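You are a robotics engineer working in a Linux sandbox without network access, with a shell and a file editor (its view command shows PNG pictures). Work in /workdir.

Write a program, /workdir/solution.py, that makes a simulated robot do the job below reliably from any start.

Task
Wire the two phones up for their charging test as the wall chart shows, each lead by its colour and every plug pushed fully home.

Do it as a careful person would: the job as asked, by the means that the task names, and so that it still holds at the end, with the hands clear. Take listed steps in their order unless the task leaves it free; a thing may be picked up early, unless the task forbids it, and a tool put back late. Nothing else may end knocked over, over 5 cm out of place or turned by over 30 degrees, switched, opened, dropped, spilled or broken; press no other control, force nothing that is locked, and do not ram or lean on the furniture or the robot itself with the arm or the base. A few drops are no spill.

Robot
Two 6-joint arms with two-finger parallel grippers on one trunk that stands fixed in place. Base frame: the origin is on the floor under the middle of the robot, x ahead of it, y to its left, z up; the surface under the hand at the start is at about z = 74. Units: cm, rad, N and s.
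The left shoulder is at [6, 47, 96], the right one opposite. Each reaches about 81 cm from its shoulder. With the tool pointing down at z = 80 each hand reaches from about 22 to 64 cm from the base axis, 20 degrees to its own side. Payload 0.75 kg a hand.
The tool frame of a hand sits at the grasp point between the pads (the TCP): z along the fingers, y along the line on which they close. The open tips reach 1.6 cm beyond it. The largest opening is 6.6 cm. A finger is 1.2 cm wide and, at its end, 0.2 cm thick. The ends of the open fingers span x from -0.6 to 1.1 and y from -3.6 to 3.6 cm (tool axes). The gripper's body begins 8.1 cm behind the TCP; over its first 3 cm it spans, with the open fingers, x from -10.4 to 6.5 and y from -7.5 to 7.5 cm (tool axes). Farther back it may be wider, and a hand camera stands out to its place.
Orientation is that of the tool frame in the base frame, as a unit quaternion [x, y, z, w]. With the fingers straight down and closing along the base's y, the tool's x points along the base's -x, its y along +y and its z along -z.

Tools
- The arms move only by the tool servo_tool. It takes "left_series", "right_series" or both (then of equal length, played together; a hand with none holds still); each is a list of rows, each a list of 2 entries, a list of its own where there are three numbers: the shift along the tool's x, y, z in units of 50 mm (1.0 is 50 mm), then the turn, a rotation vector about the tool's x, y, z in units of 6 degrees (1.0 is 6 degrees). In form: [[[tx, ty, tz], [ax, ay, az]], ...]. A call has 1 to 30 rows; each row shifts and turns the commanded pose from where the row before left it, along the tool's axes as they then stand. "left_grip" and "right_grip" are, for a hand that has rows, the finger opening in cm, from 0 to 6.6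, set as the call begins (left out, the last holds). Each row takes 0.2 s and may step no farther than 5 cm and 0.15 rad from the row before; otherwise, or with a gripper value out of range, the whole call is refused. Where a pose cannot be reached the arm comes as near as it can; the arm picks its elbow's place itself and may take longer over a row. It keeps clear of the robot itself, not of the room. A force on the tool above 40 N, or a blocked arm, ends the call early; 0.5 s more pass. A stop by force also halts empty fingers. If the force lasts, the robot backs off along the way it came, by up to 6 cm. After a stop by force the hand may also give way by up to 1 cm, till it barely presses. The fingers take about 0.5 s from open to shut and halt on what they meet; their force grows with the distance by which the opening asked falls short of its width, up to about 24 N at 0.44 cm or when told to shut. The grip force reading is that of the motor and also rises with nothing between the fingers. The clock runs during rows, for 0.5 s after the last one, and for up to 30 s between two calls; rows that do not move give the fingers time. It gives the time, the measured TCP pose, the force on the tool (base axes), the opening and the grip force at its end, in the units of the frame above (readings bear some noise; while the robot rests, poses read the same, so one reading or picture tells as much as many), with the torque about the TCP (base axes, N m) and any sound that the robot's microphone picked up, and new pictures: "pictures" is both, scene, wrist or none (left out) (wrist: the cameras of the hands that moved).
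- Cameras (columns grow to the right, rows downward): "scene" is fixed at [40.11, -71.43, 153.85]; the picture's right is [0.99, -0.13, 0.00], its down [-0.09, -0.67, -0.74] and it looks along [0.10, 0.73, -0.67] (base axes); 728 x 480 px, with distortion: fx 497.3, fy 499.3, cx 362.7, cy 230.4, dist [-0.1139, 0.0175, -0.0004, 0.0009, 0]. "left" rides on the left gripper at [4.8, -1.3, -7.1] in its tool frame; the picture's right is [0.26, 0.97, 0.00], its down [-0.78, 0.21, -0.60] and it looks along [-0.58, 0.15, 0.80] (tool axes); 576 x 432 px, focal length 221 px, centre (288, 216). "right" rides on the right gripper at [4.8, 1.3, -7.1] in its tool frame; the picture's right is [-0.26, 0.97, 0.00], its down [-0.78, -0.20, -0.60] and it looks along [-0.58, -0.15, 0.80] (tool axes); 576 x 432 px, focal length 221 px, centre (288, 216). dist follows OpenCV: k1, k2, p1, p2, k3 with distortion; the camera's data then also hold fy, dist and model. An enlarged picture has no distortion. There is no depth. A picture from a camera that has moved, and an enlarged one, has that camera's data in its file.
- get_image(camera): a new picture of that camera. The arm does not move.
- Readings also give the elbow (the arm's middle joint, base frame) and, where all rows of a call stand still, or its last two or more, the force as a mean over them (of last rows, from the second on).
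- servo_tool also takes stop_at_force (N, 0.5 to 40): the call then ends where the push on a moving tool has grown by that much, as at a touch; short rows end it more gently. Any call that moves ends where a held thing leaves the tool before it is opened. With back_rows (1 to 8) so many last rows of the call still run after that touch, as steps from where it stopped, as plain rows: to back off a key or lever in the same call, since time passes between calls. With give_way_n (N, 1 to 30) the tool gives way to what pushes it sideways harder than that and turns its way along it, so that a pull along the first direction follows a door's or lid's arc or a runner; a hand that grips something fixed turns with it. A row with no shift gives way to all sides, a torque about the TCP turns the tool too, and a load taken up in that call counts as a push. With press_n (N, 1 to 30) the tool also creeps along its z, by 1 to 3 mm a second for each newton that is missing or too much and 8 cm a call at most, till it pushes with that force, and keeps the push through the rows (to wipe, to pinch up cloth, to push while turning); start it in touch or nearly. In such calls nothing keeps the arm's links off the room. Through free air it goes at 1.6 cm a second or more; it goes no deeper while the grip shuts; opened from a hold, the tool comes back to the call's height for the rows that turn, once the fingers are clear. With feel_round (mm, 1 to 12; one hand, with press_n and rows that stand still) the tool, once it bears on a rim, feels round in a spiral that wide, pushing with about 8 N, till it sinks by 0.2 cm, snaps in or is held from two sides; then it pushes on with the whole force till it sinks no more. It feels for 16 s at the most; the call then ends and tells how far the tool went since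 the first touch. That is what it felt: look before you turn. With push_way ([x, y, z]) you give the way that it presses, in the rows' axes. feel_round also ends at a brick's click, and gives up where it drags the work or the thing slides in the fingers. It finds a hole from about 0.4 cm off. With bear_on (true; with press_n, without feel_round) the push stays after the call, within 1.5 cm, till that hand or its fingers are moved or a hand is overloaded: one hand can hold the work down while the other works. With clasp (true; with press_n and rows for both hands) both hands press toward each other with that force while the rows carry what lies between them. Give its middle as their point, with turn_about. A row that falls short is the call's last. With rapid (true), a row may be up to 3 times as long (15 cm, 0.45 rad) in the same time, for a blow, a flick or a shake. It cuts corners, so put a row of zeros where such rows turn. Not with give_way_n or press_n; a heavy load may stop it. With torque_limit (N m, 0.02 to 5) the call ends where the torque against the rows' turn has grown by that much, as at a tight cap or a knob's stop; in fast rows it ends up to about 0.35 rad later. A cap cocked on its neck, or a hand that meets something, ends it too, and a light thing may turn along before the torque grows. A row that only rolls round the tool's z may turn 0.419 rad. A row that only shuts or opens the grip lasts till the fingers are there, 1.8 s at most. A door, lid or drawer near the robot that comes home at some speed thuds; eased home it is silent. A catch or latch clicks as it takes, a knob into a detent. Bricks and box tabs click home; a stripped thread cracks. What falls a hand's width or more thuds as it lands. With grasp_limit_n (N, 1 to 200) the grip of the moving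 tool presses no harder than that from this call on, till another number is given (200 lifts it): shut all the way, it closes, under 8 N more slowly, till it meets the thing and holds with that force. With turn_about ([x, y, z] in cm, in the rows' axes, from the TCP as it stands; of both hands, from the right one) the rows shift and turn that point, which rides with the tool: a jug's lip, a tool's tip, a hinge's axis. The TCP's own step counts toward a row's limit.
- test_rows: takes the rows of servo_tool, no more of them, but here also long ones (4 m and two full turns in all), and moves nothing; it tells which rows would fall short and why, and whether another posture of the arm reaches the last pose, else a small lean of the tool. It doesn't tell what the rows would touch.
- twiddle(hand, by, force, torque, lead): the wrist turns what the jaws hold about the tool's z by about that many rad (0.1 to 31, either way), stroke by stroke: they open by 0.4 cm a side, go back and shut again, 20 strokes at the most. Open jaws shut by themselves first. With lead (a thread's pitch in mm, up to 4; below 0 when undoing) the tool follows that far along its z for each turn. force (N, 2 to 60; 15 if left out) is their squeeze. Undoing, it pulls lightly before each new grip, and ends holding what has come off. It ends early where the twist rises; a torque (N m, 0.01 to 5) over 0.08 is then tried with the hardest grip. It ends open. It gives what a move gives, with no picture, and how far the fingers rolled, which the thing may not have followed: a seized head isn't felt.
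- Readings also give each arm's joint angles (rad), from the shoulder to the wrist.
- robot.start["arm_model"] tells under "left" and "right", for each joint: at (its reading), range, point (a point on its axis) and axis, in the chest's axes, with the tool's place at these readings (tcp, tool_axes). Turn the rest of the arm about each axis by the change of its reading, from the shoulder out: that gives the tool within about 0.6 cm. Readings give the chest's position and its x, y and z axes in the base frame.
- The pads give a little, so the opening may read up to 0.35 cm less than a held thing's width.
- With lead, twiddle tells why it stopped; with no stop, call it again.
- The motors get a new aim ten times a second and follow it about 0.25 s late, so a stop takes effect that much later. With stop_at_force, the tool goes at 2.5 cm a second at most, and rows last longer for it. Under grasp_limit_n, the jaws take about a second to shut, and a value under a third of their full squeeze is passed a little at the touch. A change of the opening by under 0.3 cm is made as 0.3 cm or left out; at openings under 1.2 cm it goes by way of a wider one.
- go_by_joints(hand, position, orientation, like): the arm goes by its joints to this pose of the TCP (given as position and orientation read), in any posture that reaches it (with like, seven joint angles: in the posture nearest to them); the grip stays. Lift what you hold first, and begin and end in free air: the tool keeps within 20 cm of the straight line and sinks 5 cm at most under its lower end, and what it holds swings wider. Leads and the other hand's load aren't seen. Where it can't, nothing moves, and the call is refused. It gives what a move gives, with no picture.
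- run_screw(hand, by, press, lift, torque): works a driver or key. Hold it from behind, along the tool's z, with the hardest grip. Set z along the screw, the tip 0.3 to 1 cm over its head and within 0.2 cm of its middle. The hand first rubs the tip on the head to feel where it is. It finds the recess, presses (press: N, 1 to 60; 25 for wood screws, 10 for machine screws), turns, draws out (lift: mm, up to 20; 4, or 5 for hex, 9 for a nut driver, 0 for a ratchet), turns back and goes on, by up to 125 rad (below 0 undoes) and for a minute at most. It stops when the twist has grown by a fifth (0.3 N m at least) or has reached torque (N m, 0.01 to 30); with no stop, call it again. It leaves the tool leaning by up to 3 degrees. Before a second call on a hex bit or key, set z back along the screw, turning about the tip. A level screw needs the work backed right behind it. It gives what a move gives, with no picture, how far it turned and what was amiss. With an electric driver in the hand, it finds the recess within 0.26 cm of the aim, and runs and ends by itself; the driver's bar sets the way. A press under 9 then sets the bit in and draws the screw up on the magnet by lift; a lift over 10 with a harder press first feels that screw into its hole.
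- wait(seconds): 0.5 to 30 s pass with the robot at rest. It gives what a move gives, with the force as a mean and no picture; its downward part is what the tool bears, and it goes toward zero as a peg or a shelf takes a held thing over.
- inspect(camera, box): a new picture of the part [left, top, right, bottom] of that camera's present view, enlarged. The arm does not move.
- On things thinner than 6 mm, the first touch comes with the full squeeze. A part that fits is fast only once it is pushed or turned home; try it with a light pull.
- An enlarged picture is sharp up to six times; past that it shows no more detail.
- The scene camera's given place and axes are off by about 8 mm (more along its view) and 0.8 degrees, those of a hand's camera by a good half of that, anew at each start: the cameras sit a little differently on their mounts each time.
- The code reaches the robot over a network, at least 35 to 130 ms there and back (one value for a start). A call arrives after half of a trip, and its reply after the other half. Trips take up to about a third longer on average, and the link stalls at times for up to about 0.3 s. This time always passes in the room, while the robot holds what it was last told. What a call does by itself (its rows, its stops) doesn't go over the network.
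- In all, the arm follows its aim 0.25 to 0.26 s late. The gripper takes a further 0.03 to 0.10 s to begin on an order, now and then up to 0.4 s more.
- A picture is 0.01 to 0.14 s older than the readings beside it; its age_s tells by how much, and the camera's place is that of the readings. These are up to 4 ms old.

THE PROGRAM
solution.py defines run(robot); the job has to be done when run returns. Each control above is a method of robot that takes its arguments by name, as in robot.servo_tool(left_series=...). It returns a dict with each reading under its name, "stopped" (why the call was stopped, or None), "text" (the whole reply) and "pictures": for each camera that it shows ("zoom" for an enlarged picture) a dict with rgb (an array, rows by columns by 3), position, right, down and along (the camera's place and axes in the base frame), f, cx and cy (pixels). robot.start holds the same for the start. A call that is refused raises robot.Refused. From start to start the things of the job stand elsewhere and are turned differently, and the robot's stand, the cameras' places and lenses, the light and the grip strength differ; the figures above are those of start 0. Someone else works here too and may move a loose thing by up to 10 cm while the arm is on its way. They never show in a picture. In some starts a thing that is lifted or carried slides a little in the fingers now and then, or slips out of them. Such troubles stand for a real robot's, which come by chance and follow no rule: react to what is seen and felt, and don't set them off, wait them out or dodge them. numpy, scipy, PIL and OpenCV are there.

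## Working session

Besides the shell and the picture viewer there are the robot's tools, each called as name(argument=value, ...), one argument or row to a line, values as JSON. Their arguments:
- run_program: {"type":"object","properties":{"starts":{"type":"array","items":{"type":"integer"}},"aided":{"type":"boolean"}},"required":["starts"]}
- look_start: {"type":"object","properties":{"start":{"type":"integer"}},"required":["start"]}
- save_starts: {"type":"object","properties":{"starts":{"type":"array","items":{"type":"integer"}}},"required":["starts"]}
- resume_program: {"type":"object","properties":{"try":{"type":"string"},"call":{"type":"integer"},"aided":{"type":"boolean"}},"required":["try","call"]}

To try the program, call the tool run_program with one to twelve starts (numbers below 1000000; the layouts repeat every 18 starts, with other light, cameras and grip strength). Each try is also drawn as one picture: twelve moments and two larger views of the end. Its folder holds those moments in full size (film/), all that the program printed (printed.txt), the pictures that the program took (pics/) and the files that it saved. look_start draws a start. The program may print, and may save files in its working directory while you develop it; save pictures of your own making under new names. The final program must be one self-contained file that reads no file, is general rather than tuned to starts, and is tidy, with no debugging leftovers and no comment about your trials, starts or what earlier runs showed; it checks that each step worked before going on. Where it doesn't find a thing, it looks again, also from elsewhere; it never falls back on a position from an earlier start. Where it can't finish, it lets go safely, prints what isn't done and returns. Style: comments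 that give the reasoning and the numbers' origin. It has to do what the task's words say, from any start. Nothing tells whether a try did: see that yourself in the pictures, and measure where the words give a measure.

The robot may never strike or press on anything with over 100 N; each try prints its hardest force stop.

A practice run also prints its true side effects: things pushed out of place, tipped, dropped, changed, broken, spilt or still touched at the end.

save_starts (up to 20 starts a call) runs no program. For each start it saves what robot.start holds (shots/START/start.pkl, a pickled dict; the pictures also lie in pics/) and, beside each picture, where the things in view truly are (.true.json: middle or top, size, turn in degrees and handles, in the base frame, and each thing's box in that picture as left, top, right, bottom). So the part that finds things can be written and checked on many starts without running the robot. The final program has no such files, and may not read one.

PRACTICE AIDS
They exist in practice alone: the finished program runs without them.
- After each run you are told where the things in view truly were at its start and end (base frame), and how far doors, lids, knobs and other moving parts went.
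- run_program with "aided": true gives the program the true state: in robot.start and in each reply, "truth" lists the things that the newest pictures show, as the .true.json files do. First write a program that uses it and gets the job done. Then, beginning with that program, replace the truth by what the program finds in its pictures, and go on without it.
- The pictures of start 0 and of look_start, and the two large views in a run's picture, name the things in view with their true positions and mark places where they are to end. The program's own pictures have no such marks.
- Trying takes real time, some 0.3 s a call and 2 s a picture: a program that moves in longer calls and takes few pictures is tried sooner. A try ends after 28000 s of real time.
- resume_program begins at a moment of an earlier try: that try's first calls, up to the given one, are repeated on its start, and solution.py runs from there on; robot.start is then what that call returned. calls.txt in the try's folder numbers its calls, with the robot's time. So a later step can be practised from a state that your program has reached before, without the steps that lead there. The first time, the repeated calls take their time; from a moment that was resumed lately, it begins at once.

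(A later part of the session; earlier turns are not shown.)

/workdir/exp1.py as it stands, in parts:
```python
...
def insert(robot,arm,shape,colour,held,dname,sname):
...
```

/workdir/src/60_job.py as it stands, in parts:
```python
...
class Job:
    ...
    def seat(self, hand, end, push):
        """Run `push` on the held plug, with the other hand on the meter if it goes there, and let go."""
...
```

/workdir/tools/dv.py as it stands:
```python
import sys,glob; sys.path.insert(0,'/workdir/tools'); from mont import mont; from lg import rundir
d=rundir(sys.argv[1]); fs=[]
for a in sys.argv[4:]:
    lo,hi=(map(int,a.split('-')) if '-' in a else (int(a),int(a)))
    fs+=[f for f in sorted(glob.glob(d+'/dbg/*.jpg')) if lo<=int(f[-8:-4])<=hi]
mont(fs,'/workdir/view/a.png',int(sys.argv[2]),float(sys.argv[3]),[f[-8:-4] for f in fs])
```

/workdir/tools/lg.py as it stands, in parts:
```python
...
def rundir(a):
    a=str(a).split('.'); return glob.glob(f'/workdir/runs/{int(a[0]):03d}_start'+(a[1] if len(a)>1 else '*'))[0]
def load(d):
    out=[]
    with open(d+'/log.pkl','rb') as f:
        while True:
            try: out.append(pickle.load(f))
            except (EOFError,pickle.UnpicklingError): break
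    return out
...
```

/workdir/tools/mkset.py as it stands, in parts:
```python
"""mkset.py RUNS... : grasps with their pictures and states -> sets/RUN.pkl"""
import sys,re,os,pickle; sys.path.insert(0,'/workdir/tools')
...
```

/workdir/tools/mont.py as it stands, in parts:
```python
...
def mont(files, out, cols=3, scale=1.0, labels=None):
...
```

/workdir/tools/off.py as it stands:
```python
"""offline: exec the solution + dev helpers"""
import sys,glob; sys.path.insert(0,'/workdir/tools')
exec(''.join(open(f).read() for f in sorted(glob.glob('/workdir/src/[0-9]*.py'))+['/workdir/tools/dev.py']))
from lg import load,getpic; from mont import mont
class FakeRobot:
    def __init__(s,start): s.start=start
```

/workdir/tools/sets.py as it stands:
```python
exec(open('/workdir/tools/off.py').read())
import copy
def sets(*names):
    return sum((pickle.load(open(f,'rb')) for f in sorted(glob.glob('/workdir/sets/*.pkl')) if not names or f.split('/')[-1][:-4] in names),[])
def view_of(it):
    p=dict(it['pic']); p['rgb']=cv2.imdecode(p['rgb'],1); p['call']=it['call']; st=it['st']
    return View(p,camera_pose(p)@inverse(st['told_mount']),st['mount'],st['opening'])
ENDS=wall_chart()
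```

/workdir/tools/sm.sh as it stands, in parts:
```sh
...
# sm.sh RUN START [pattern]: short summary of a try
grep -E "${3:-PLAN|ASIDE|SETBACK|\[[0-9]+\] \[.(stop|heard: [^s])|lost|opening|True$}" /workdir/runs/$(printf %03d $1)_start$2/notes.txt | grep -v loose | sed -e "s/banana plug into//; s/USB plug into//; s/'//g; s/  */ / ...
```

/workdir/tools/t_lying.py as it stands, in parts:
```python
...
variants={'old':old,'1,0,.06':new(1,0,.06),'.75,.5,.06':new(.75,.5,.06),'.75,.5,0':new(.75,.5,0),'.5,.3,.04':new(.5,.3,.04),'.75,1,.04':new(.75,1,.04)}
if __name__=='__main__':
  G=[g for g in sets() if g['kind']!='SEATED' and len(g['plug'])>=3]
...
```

```bash
cd /workdir; cat > tools/seat.py <<'EOF'
"""seat.py RUN.START... : how each plug sits in its socket (truth), whenever that changes"""
import sys; sys.path.insert(0,'/workdir/tools'); from lg import *
FR={'meter':7,'supply':9.3,'holder':7.6}
SO={'supply':{'black':3,'red':-3},'meter':{'black':7.6,'red':3.04,'white':-2.85,'blue':-7.6},'holder':{'white':5.5,'blue':-5.5}}
BACK={'banana':1.05,'wide':1.35,'small':1.3}
def seats(T,dev):
    for t in T:
        for k in FR:
            if k in t['name']: dev[k]=t
    for t in T:
        if 'plug' not in t['name']: continue
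        col,sh=t['name'].split()[:2]
        for k,d in dev.items():
            if col in SO[k]:
                h=np.radians(d['yaw']+90); v=np.array(t['centre'][:2])-d['centre'][:2]
                x=v@[np.cos(h),np.sin(h)]+FR[k]+BACK[sh]; y=v@[-np.sin(h),np.cos(h)]-SO[k][col]
                if abs(x)<0.9 and abs(y)<.9 and t['centre'][2]>77: yield (col,k),(round(float(x),2),int(t['yaw']-d['yaw']),t['tilt']-90)
if __name__=='__main__':
  for run in sys.argv[1:]:
    L=load(rundir(run)); dev={}; H={}; print('==',run)
    for n,name,kw,d in L:
        for l in d.get('text','').split('\n'):
            if l.startswith('heard'): H.setdefault(('heard',''),[]).append((n,l[7:11]))
        if d.get('pictures'):
          for key,v in seats(d.get('truth') or [],dev):
            h=H.setdefault(key,[])
            if v[0]>-0.15 and not h or h and (abs(v[0]-h[-1][1])>.08 or abs(v[1]-h[-1][2])>1 or abs(v[2]-h[-1][3])>1): h.append((n,*v))
    for key,h in H.items(): print(*key,' '.join(str(x).replace(' ','').replace("'",'') for x in h))
EOF
python3 tools/seat.py 27.0 27.1 27.5 27.14 | grep -vE "^(red|black)"
```

```text
== 27.0
blue meter (304,-0.05,-1,0) (575,-0.05,1,1) (655,0.05,0,1) (835,-0.05,0,2) (852,0.05,0,2)
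heard  (301,snap) (430,snap) (473,snap) (520,snap) (584,snap) (656,snap) (698,snap) (741,snap)
blue holder (586,-0.1,1,-4) (591,-0.1,1,0) (610,-0.1,-1,0) (634,-0.1,-3,0) (693,-0.09,-5,1)
white meter (659,0.05,1,0)
white holder (700,-0.01,0,-2) (706,-0.11,11,-3) (779,-0.11,9,-2) (782,-0.21,1,-1) (786,-0.11,2,-1) (788,-0.01,2,-1) (800,-0.11,2,0)
== 27.1
heard  (83,snap) (142,snap) (218,snap) (264,snap) (315,snap) (429,snap) (450,pop) (536,snap) (593,snap) (757,snap)
blue meter (317,-0.04,1,0) (327,-0.17,-13,-5) (365,-0.17,-12,-3) (387,-0.17,-12,-1) (474,-0.17,-12,1) (501,-0.26,-9,0) (582,-0.27,-11,1) (595,-0.17,-10,2) (620,-0.24,0,-2) (622,-0.15,0,-2) (624,-0.04,0,-2) (628,0.06,0,-2) (703,0.06,0,0)
blue holder (431,-0.03,2,-3) (436,-0.11,-4,0) (444,-0.1,-8,3) (746,-0.61,0,-4) (748,-0.52,1,-4) (750,-0.42,1,-4) (752,-0.32,2,-4) (754,-0.32,2,-6) (756,-0.23,3,-6) (760,-0.03,2,-5) (766,-0.01,-4,0)
white holder 
white meter (595,0.03,1,-1)
== 27.5
heard  (50,snap) (101,snap) (172,snap) (237,snap) (295,snap) (337,snap) (396,snap) (432,snap) (515,pop) (560,snap)
blue meter (174,-0.05,0,-2) (182,-0.15,10,-5) (215,-0.15,9,-3) (228,-0.15,7,-2) (280,-0.15,6,0) (366,-0.15,4,1) (414,-0.15,6,1) (455,-0.15,8,2) (457,-0.15,4,3) (464,-0.15,0,-1) (466,-0.15,2,0) (468,-0.05,2,0) (474,0.05,2,0) (486,-0.15,10,-3) (559,-0.15,8,-2) (611,-0.15,7,0) (613,-0.15,-1,-1) (615,-0.15,1,-1) (617,-0.05,1,-1) (619,0.05,1,-1)
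white meter (294,-0.05,2,0) (366,-0.05,5,1)
blue holder (398,-0.0,1,-5) (403,-0.1,1,0) (431,-0.11,-1,0) (547,-0.11,-3,1)
white holder (434,-0.1,1,-3) (439,-0.19,5,-1)
== 27.14
heard  (48,snap) (101,snap) (171,snap) (217,snap) (256,snap) (321,snap) (383,snap) (427,snap) (455,pop) (566,snap)
blue meter (104,-0.1,3,0) (160,-0.09,1,0) (320,-0.1,3,1) (565,0.08,4,1)
white meter (173,-0.07,0,-1) (182,-0.15,-5,-2) (212,-0.16,-3,-1) (238,-0.17,1,-1) (331,-0.17,1,1) (438,-0.07,2,1) (452,-0.16,-4,-1) (454,-0.08,3,0) (557,-0.66,1,-1) (559,-0.56,1,0) (561,-0.46,1,0) (563,-0.36,1,0) (568,0.04,1,0) (576,-0.05,-4,-1)
white holder (219,-0.09,2,-4) (224,-0.19,5,-1) (249,-0.1,2,0) (547,-0.1,1,2)
blue holder 
```

```bash
cd /workdir; cat > tools/seq.py <<'EOF'
import sys; sys.path.insert(0,'/workdir/tools'); from seat import *
L=load(rundir(sys.argv[1])); key=tuple(sys.argv[2].split(',')); dev={}
for n,name,kw,d in L:
    v=dict(seats(d.get('truth') or [],dev)).get(key)
    if int(sys.argv[3])<=n<=int(sys.argv[4]):
        side='left' if 'left_series' in kw else 'right'
        print(n,name[:5],{k[:7]:(v_ if 'series' not in k else len(v_)) for k,v_ in kw.items() if k!='box'},v,*( (d[side+'_position'],d.get(side+'_mean force'),d[side+'_grip_width']) if name=='servo_tool' else ()))
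EOF
python3 tools/seq.py 27.5 blue,meter 171 182; python3 tools/seq.py 27.1 blue,meter 314 327;  python3 tools/seq.py 27.0 white,holder 697 706; python3 tools/seq.py 27.5 blue,meter 474 486
```

```text
171 inspe {'camera': 'right'} (-0.45, 0, -3)
172 servo {'right_s': 8} (-0.05, 0, -2) [48.49, 2.62, 78.97] [-9.78, -0.78, 0.41] 1.59
173 servo {'right_s': 5} (-0.05, 0, -2) [48.48, 2.64, 78.96] [-3.01, -2.63, 2.75] 1.59
174 inspe {'camera': 'right'} (-0.05, 0, -2)
175 servo {'left_se': 6} (-0.05, 0, -2) [54.26, 6.45, 86.48] [-3.08, 1.26, -0.23] 0.0
176 servo {'left_se': 2} (-0.05, 0, -2) [54.08, 6.49, 88.43] None 0.0
177 servo {'left_se': 30} (-0.05, 0, -2) [28.38, 38.06, 104.27] None 0.0
178 servo {'right_s': 3, 'right_g': 2.9} (-0.05, 0, -2) [48.4, 2.62, 78.99] [-2.18, -4.36, 0.55] 2.89
179 servo {'right_s': 8} (-0.15, 10, -5) [45.21, 1.48, 82.64] [4.08, 7.29, -2.86] 2.89
180 servo {'right_s': 6} (-0.15, 10, -5) [41.48, 0.98, 92.3] None 2.89
181 servo {'right_s': 13, 'right_g': 6.6} (-0.15, 10, -5) [38.75, -12.97, 103.39] [-0.45, 0.21, -2.64] 6.59
182 get_i {'camera': 'right'} (-0.15, 10, -5)
314 inspe {'camera': 'left'} (-0.34, 2, 0)
315 servo {'left_se': 8} (-0.04, 1, 0) [49.77, -1.68, 79.09] [-12.61, 6.78, 0.43] 1.6
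316 servo {'left_se': 5} (-0.04, 1, 0) [49.76, -1.67, 79.11] [1.04, -2.4, 2.39] 1.6
317 inspe {'camera': 'left'} (-0.04, 1, 0)
318 servo {'right_s': 7} (-0.04, 1, 0) [57.86, -2.23, 85.76] [-0.39, -0.21, -1.22] 0.0
319 servo {'right_s': 2} (-0.04, 1, -1) [57.59, -2.35, 87.81] None 0.0
320 servo {'right_s': 30} (-0.04, 1, 0) [29.84, -36.13, 104.04] None 0.0
321 servo {'right_s': 2} (-0.04, 1, 0) [27.77, -37.89, 104.46] None 0.0
322 servo {'left_se': 3, 'left_gr': 2.9} (0.05, -2, 1) [50.06, -1.03, 78.86] [-0.8, -1.01, 1.77] 2.93
323 servo {'left_se': 8} (-0.17, -13, -5) [46.55, 0.05, 82.07] [4.13, -6.83, -3.01] 2.89
324 servo {'left_se': 7} (-0.17, -13, -5) [42.66, 0.65, 91.78] None 2.89
325 servo {'left_se': 21, 'left_gr': 6.6} (-0.17, -13, -5) [27.75, 37.89, 103.51] None 6.57
326 servo {'right_s': 10, 'right_g': 6.6} (-0.17, -13, -5) [41.2, -14.65, 104.77] [-2.99, -3.14, -1.37] 6.61
327 get_i {'camera': 'right'} (-0.17, -13, -5)
697 inspe {'camera': 'right'} (-0.31, 1, -2)
698 servo {'right_s': 8} (-0.01, 1, -2) [52.05, -11.79, 79.55] [-14.42, -3.31, 0.35] 1.2
699 servo {'right_s': 5} (-0.01, 0, -2) [52.04, -11.78, 79.54] [0.06, 1.82, 2.53] 1.2
700 inspe {'camera': 'right'} (-0.01, 0, -2)
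701 servo {'right_s': 3, 'right_g': 2.5} (-0.01, 0, -1) [52.01, -11.98, 79.5] [0.77, 1.13, 1.65] 2.5
702 servo {'right_s': 8} (-0.11, 11, -3) [48.28, -13.12, 83.16] [3.81, 3.78, -2.37] 2.5
703 servo {'right_s': 6} (-0.11, 11, -3) [44.24, -13.65, 92.83] None 2.5
704 servo {'right_s': 13, 'right_g': 6.6} (-0.11, 11, -3) [28.19, -38.0, 104.01] None 6.6
705 servo {'left_se': 10, 'left_gr': 6.6} (-0.11, 11, -3) [43.95, 18.03, 103.77] [-4.56, 3.74, -2.28] 6.6
706 get_i {'camera': 'left'} (-0.11, 11, -3)
474 inspe {'camera': 'right'} (0.05, 2, 0)
475 servo {'right_s': 8} (0.05, 2, 0) [48.55, 2.51, 79.04] [-17.7, -5.31, 1.71] 1.59
476 inspe {'camera': 'right'} (0.05, 2, 0)
477 servo {'right_s': 6} (0.05, 2, 0) [48.51, 2.54, 79.04] [2.08, 2.68, 0.86] 1.59
478 servo {'left_se': 7} (0.05, 2, 0) [58.33, 5.58, 86.48] [0.81, -0.59, -0.24] 0.0
479 servo {'left_se': 2} (0.05, 2, 0) [58.05, 5.68, 88.14] None 0.0
480 servo {'left_se': 27} (0.05, 2, 0) [28.05, 38.18, 104.18] None 0.0
481 servo {'right_s': 3, 'right_g': 2.9} (0.05, 2, 0) [48.34, 2.18, 78.61] [1.41, 2.93, 0.19] 2.89
482 servo {'right_s': 8} (-0.15, 10, -3) [44.77, 1.46, 82.46] [3.79, 6.76, -2.55] 2.89
483 servo {'right_s': 7} (-0.15, 10, -3) [41.06, 0.95, 92.39] None 2.89
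484 servo {'right_s': 21, 'right_g': 6.6} (-0.15, 10, -3) [28.21, -37.6, 103.85] None 6.59
485 servo {'left_se': 14, 'left_gr': 6.6} (-0.15, 10, -3) [44.02, 7.51, 87.68] [-1.5, 2.97, 1.17] 6.58
486 inspe {'camera': 'left'} (-0.15, 10, -3)
```

```bash
cd /workdir
python3 - <<'EOF'
import json,glob
for s in range(18):
    T={}
    for f in glob.glob(f'/workdir/shots/{s}/pics/*.true.json'):
        d=json.load(open(f)); d=d if isinstance(d,list) else d.get('things',d)
        for t in d: T[(t['name'],round((t.get('centre') or t.get('middle') or [0,0])[1],1))]=t
    g=lambda k:sorted(((t['centre'][1],t['centre'][0]) for (n,_),t in T.items() if k in n and 'lead' not in n),reverse=True)
    f=lambda k:' '.join(f'{y:5.1f}' for y,x in g(k))
    m=g('meter')[0][0]
    print(f'{s:2d} sup{f("supply")} met{f("meter")} hold{f("holder")} | blk{f("black ban")} red{f("red ban")} blue{f("blue wide")}{f("blue small")} wh{f("white wide")}{f("white small")}', 'INV' if g('red ban')[-1][0]<g('blue wide')[0][0] else '', 'blue>PLUS-3' if g('blue wide')[0][0]>m else '', 'red<OUTA+3' if g('red ban')[-1][0]<m else '')
EOF
```

```text
 0 sup 25.3 met  5.5 hold-17.6 | blk 31.3  23.6 red 12.4   4.6 blue -3.1-11.1 wh-22.2-29.1   red<OUTA+3
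 1 sup met  4.8 hold-19.0 | blk 28.6  21.2 red  8.0   0.4 blue  1.7 -6.3 wh-12.8-20.7 INV  red<OUTA+3
 2 sup 11.0 met -9.5 hold-33.0 | blk 11.9   4.1 red -2.6  -9.5 blue-15.1-23.0 wh-29.6-37.6   
 3 sup 30.6 met  9.2 hold-14.9 | blk 34.4  26.4 red 21.3  13.6 blue -1.9 -9.9 wh-14.4-22.4   
 4 sup 31.3 met 11.3 hold | blk 24.0  16.5 red  7.4  -0.6 blue  3.3 -4.6 wh-14.3-22.3 INV  red<OUTA+3
 5 sup 31.8 met 10.5 hold-13.3 | blk 36.4  28.6 red 21.0  13.3 blue -1.0 -8.4 wh-13.3-20.3   
 6 sup 19.1 met  0.5 hold-25.0 | blk 29.5  21.7 red  5.6  -2.0 blue -8.5-14.7 wh-24.8-32.3   red<OUTA+3
 7 sup 14.4 met -4.5 hold | blk 14.3   6.4 red -1.9  -9.8 blue -7.2-14.7 wh-23.6-31.5 INV  red<OUTA+3
 8 sup 25.0 met  5.0 hold-19.3 | blk 33.4  25.5 red 16.0   8.1 blue -3.7-11.0 wh-19.3-26.2   
 9 sup 31.6 met 11.1 hold-14.4 | blk 34.1  26.3 red 12.7   4.7 blue  2.3 -5.6 wh-13.4-21.4   red<OUTA+3
10 sup  9.9 met-10.0 hold-34.0 | blk 13.0   6.2 red -1.0  -9.0 blue-18.1-25.8 wh-32.3-39.6   
11 sup 22.0 met -0.8 hold-24.5 | blk 23.7  15.7 red  5.5  -2.5 blue -8.1-14.5 wh-25.6-33.6   red<OUTA+3
12 sup 13.0 met -8.6 hold-33.1 | blk 13.4   6.3 red  1.4  -6.3 blue-14.2-21.6 wh-32.9-40.8   
13 sup 19.6 met  0.5 hold | blk 28.7  20.7 red  3.4  -4.4 blue -3.9-12.1 wh-25.8-33.2 INV  red<OUTA+3
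14 sup 30.3 met 11.8 hold-13.9 | blk 24.3  16.7 red 19.8  11.8 blue  6.5 -1.5 wh-10.8-18.8   
15 sup met -9.5 hold-32.8 | blk 12.4   5.3 red -2.9  -9.9 blue-18.0-25.8 wh-34.2-40.8   red<OUTA+3
16 sup 20.6 met  0.7 hold-24.1 | blk 28.3  20.4 red 10.1   3.5 blue -4.1-11.2 wh-20.7-28.2   
17 sup 18.7 met  0.5 hold-22.9 | blk 26.7  19.3 red  5.3  -2.7 blue -6.1-13.9 wh-12.0-19.8   red<OUTA+3
```

```bash
cd /workdir; cat tools/top.py; ls shots/1/pics; python3 - <<'EOF'
import sys; sys.path.insert(0,'tools'); from mont import mont
import numpy as np, cv2
from PIL import Image
ims=[];lab=[]
for s in (1,4,7,9,13,16):
    im=np.array(Image.open(f'shots/{s}/pics/000_scene.png').convert('RGB'))[170:330,240:480]
    ims.append(cv2.resize(im,None,fx=2.2,fy=2.2,interpolation=cv2.INTER_CUBIC)); lab.append(str(s))
mont(ims,'view/a.png',3,1,lab)
EOF
```

```text
import json,cv2,numpy as np,sys
S=5.0
def P(x,y): return (int((50-y)*S),int((72-x)*S))
tiles=[]
COL={'red':(0,0,220),'black':(0,0,0),'blue':(220,80,0),'white':(255,255,255)}
for s in range(18):
    j=json.load(open(f'/workdir/shots/{s}/pics/000_scene.json')); im=cv2.imread(f'/workdir/shots/{s}/pics/000_scene.png')
    K=np.array([[j['f'],0,j['cx']],[0,j.get('fy',j['f']),j['cy']],[0,0,1]]); R=np.array([j['right'],j['down'],j['along']]); 
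    v,u=np.mgrid[0:int(52*S),0:int(92*S)]
    pts=np.stack([72-v/S,46-u/S,74.3+0*u],-1).reshape(-1,3).astype(float)
    px=cv2.projectPoints((pts-j['position'])@R.T,np.zeros(3),np.zeros(3),K,np.array(j['dist'],float))[0].reshape(u.shape+(2,)).astype('f4')
    t=cv2.remap(im,px,None,cv2.INTER_CUBIC); cv2.putText(t,str(s),(4,18),0,0.6,(0,255,255),2); tiles.append(t)
im=np.vstack([np.hstack(tiles[i:i+3]) for i in range(0,18,3)]); cv2.imwrite('/workdir/view/a.png',im); print(im.shape)
000_left.json
000_left.png
000_left.true.json
000_right.json
000_right.png
000_right.true.json
000_scene.json
000_scene.png
000_scene.true.json
```

View /workdir/view/a.png

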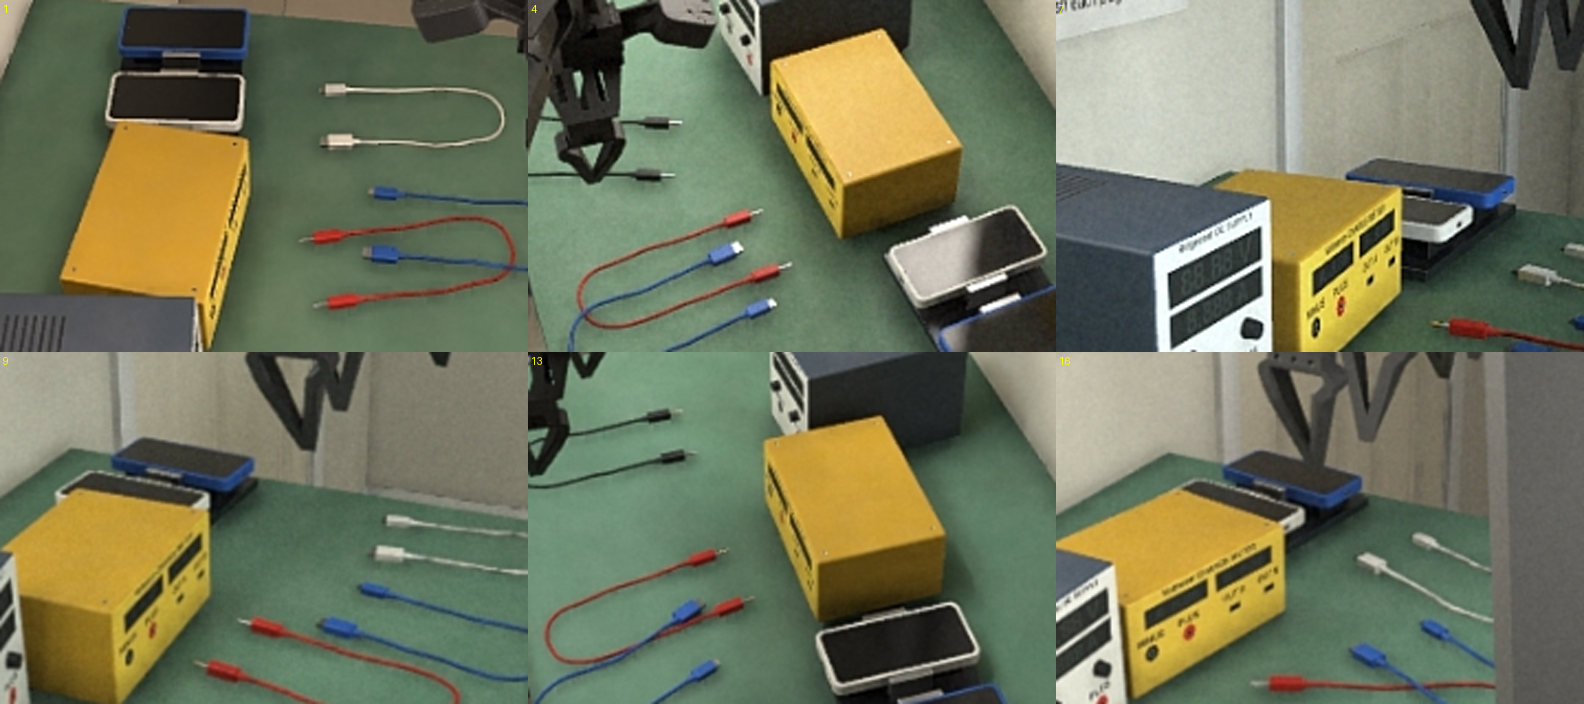

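```bash
cd /workdir; grep -E "OPTIONS|ASIDE|PLAN|SETB" runs/027_start14/notes.txt | sed -e "s/banana plug into//; s/USB plug into//; s/'//g; s/  */ /g" | cut -c1-150; echo; grep -E "OPTIONS|ASIDE|PLAN|SETB" runs/027_start5/notes.txt | sed -e "s/banana plug into//; s/USB plug into//; s/'//g; s/  */ /g" | cut -c1-150 | head -24; awk '$1>=361 && $1<=380' runs/027_start1/notes.txt | cut -c1-140;  awk '$1>=331 && $1<=350' runs/027_start0/notes.txt | cut -c1-140; python3 tools/dv.py 27.1 3 0.8 357 359 361 365 376 378
```

```text
14 L OPTIONS [(red, meter, 1), (red, supply, 2), (black, supply, 0), (black, meter, 1)]
14 L PLAN black supply MINUS 0.6 left 52 15 0.77
60 L OPTIONS [(red, meter, 1), (red, supply, 1), (black, meter, 1)]
68 R OPTIONS [(blue, meter, 0), (blue, holder, 1), (white, meter, 1), (white, holder, 6)]
68 R PLAN blue wide meter OUT B 0.3 left 40 0 0.3
117 R OPTIONS [(blue, holder, 1), (white, meter, 0), (white, holder, 6)]
117 R PLAN white wide meter OUT A 0.0 None 0 0 0.76
117 R ASIDE white wide meter OUT A [ 48.06 -11.18 74.48] [ 0. 0. -4.9] [41. 5. 74.48] [0. 0. 4.2] 64
137 R OPTIONS [(blue, holder, 1), (white, meter, 0), (white, holder, 0)]
137 R PLAN white wide meter OUT A 0.55 left 58 0 0.76
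185 R OPTIONS [(blue, holder, 1), (white, holder, 0)]
185 R PLAN white small holder white phone 0.98 right 58 0 0.97
226 R OPTIONS [(blue, holder, 0)]
226 R PLAN blue small holder blue phone 0.68 right 58 0 0.97
268 L OPTIONS [(red, meter, 1), (red, supply, 1), (black, meter, 1)]
268 L ASIDE black meter MINUS [40.67 15.46 74.55] [ 0. 0. -62.5] [41. 30. 74.55] [0. 0. 5.2] 64
287 L OPTIONS [(red, meter, 0), (red, supply, 1), (black, meter, 1)]
287 L PLAN red meter PLUS 0.81 left 58 0 0.81
333 L OPTIONS [(red, supply, 1), (black, meter, 1)]
333 L ASIDE black meter MINUS [41.81 24.42 74.55] [ 0. 0. -66.2] [42. 31. 74.55] [0. 0. 5.6] 64
351 L OPTIONS [(red, supply, 0), (black, meter, 1)]
351 L PLAN red supply PLUS 0.8 left 40 0 0.8
391 L OPTIONS [(black, meter, 0)]
391 L PLAN black meter MINUS 0.77 left 52 0 0.78
459 L SETBACK white wide meter OUT A the plug cannot be made out in the fingers
531 R OPTIONS [(white, meter, 0)]
531 R PLAN white wide meter OUT A 0.63 left 40 0 0.77

14 L OPTIONS [(red, meter, 0), (red, supply, 0), (black, supply, 6), (black, meter, 1)]
14 L PLAN red meter PLUS 0.88 left 58 0 0.88
65 L OPTIONS [(red, supply, 0), (black, supply, 6), (black, meter, 1)]
65 L PLAN red supply PLUS 0.21 left 52 -15 0.21
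112 L OPTIONS [(black, supply, 6), (black, meter, 0)]
112 L PLAN black meter MINUS 0.8 left 58 0 0.8
120 L SETBACK black meter MINUS the plug is not where it was
133 L OPTIONS [(black, supply, 6), (black, meter, 0)]
140 R OPTIONS [(blue, meter, 0), (blue, holder, 1), (white, meter, 0), (white, holder, 7)]
140 R PLAN blue wide meter OUT B 0.45 right 40 0 0.93
185 R OPTIONS [(blue, holder, 1), (white, meter, 0), (white, holder, 7)]
185 R PLAN white wide meter OUT A 0.0 None 0 0 0.97
185 R ASIDE white wide meter OUT A [ 41.84 -12.92 74.48] [ 0. 0. -19.1] [34. 8. 74.48] [0. 0. 0.8] 64
204 R OPTIONS [(blue, holder, 1), (white, meter, 0), (white, holder, 1)]
204 R PLAN white wide meter OUT A 0.97 left 52 0 0.97
251 R OPTIONS [(blue, holder, 1), (white, holder, 1)]
257 L OPTIONS [(black, supply, 6), (black, meter, 0)]
257 L PLAN black meter MINUS 0.79 left 58 0 0.79
307 L OPTIONS [(black, supply, 0)]
307 L PLAN black supply MINUS 0.95 left 52 0 0.95
347 R OPTIONS [(blue, holder, 1), (white, holder, 1)]
347 R ASIDE white small holder white phone [ 37.96 -16.68 74.41] [ 0. 0. -59.5] [ 34. -18. 74.41] [0. 0. 0.3] 64
368 R OPTIONS [(blue, holder, 0), (white, holder, 1)]
368 R PLAN blue small holder blue phone 0.98 right 58 0 0.97
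361 R plug [38.38 -8.63 74.75] [ -2.2  -1.4 -58.6] off [-0.31 -0.72  0.03] 0.99 85
361 R take [-0.49  0.68  0.04] [0.5 0.2 6.4] [-5.15 -8.82  8.58]
365 R held change [ 0.48 -0.   -0.14] [ 1.4 11.5  2.7] 0.7 38 1.18
367 R held change [-0.27 -0.09 -0.75] [-0.2 11.2  0.2] 0.94 17 1.18
367 R tip [-5.28  0.28  7.56] [ 1.6 11.3  0.5] (0.73, 80)
370 R held change [ 0.05 -0.01 -0.05] [-0.2 -0.3  0.2] 0.74 14 1.18
370 R tip [-3.02 -0.21 -0.73] [0.  2.4 1.3] (0.57, 34)
372 R held change [ 0.04 -0.   -0.01] [-0.1 -0.1  0.1] 0.72 13 1.18
372 R tip [-0.96  0.05  0.27] [ 0.2 -0.1  0.5] (0.65, 30)
374 R held change [ 0.03  0.   -0.01] [-0.1 -0.   0. ] 0.72 13 1.18
374 R tip [-0.42 -0.08  0.29] [-0.  -0.1  0.4] (0.66, 31)
376 R tip [ 0.63 -0.11  0.29] [-0.1 -0.1  0.3] (0.68, 36)
376 R SWEEP 0 [ 0.47 -0.88] [ 0.63 -0.11  0.29] [-0.37  0.18 -0.13]
378 R held lost 0.61 11
331 L plug [46.99 29.43 74.58] [  0.6  -1.6 -10.8] off [-0.2  -0.19  0.03] 0.84 70
331 L take [0.28 0.2  2.38] [-0.7 -1.3  0.1] [-2.28  1.56  2.6 ]
333 L plug [46.95 29.4  74.59] [ -0.3  -0.7 -10.9] off [-0.03 -0.03  0.01] 0.92 70
333 L take [0.11 0.01 0.16] [ 0.8 -1.4  0.7] [-11.96   6.29  16.61]
337 L held change [-0.08  0.05 -0.05] [1.3 5.  1.1] 0.89 24 1.0
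339 L tip [-4.34  1.57  6.1 ] [1.3 1.1 2.9] (1.0, 67)
342 L tip [-2.62  0.27 -0.11] [ 0.6 -0.2 -0.1] (0.93, 27)
344 L tip [-0.95 -0.01  0.25] [-0.4 -0.9  0.1] (0.93, 28)
346 L held lost 1.0 11
```

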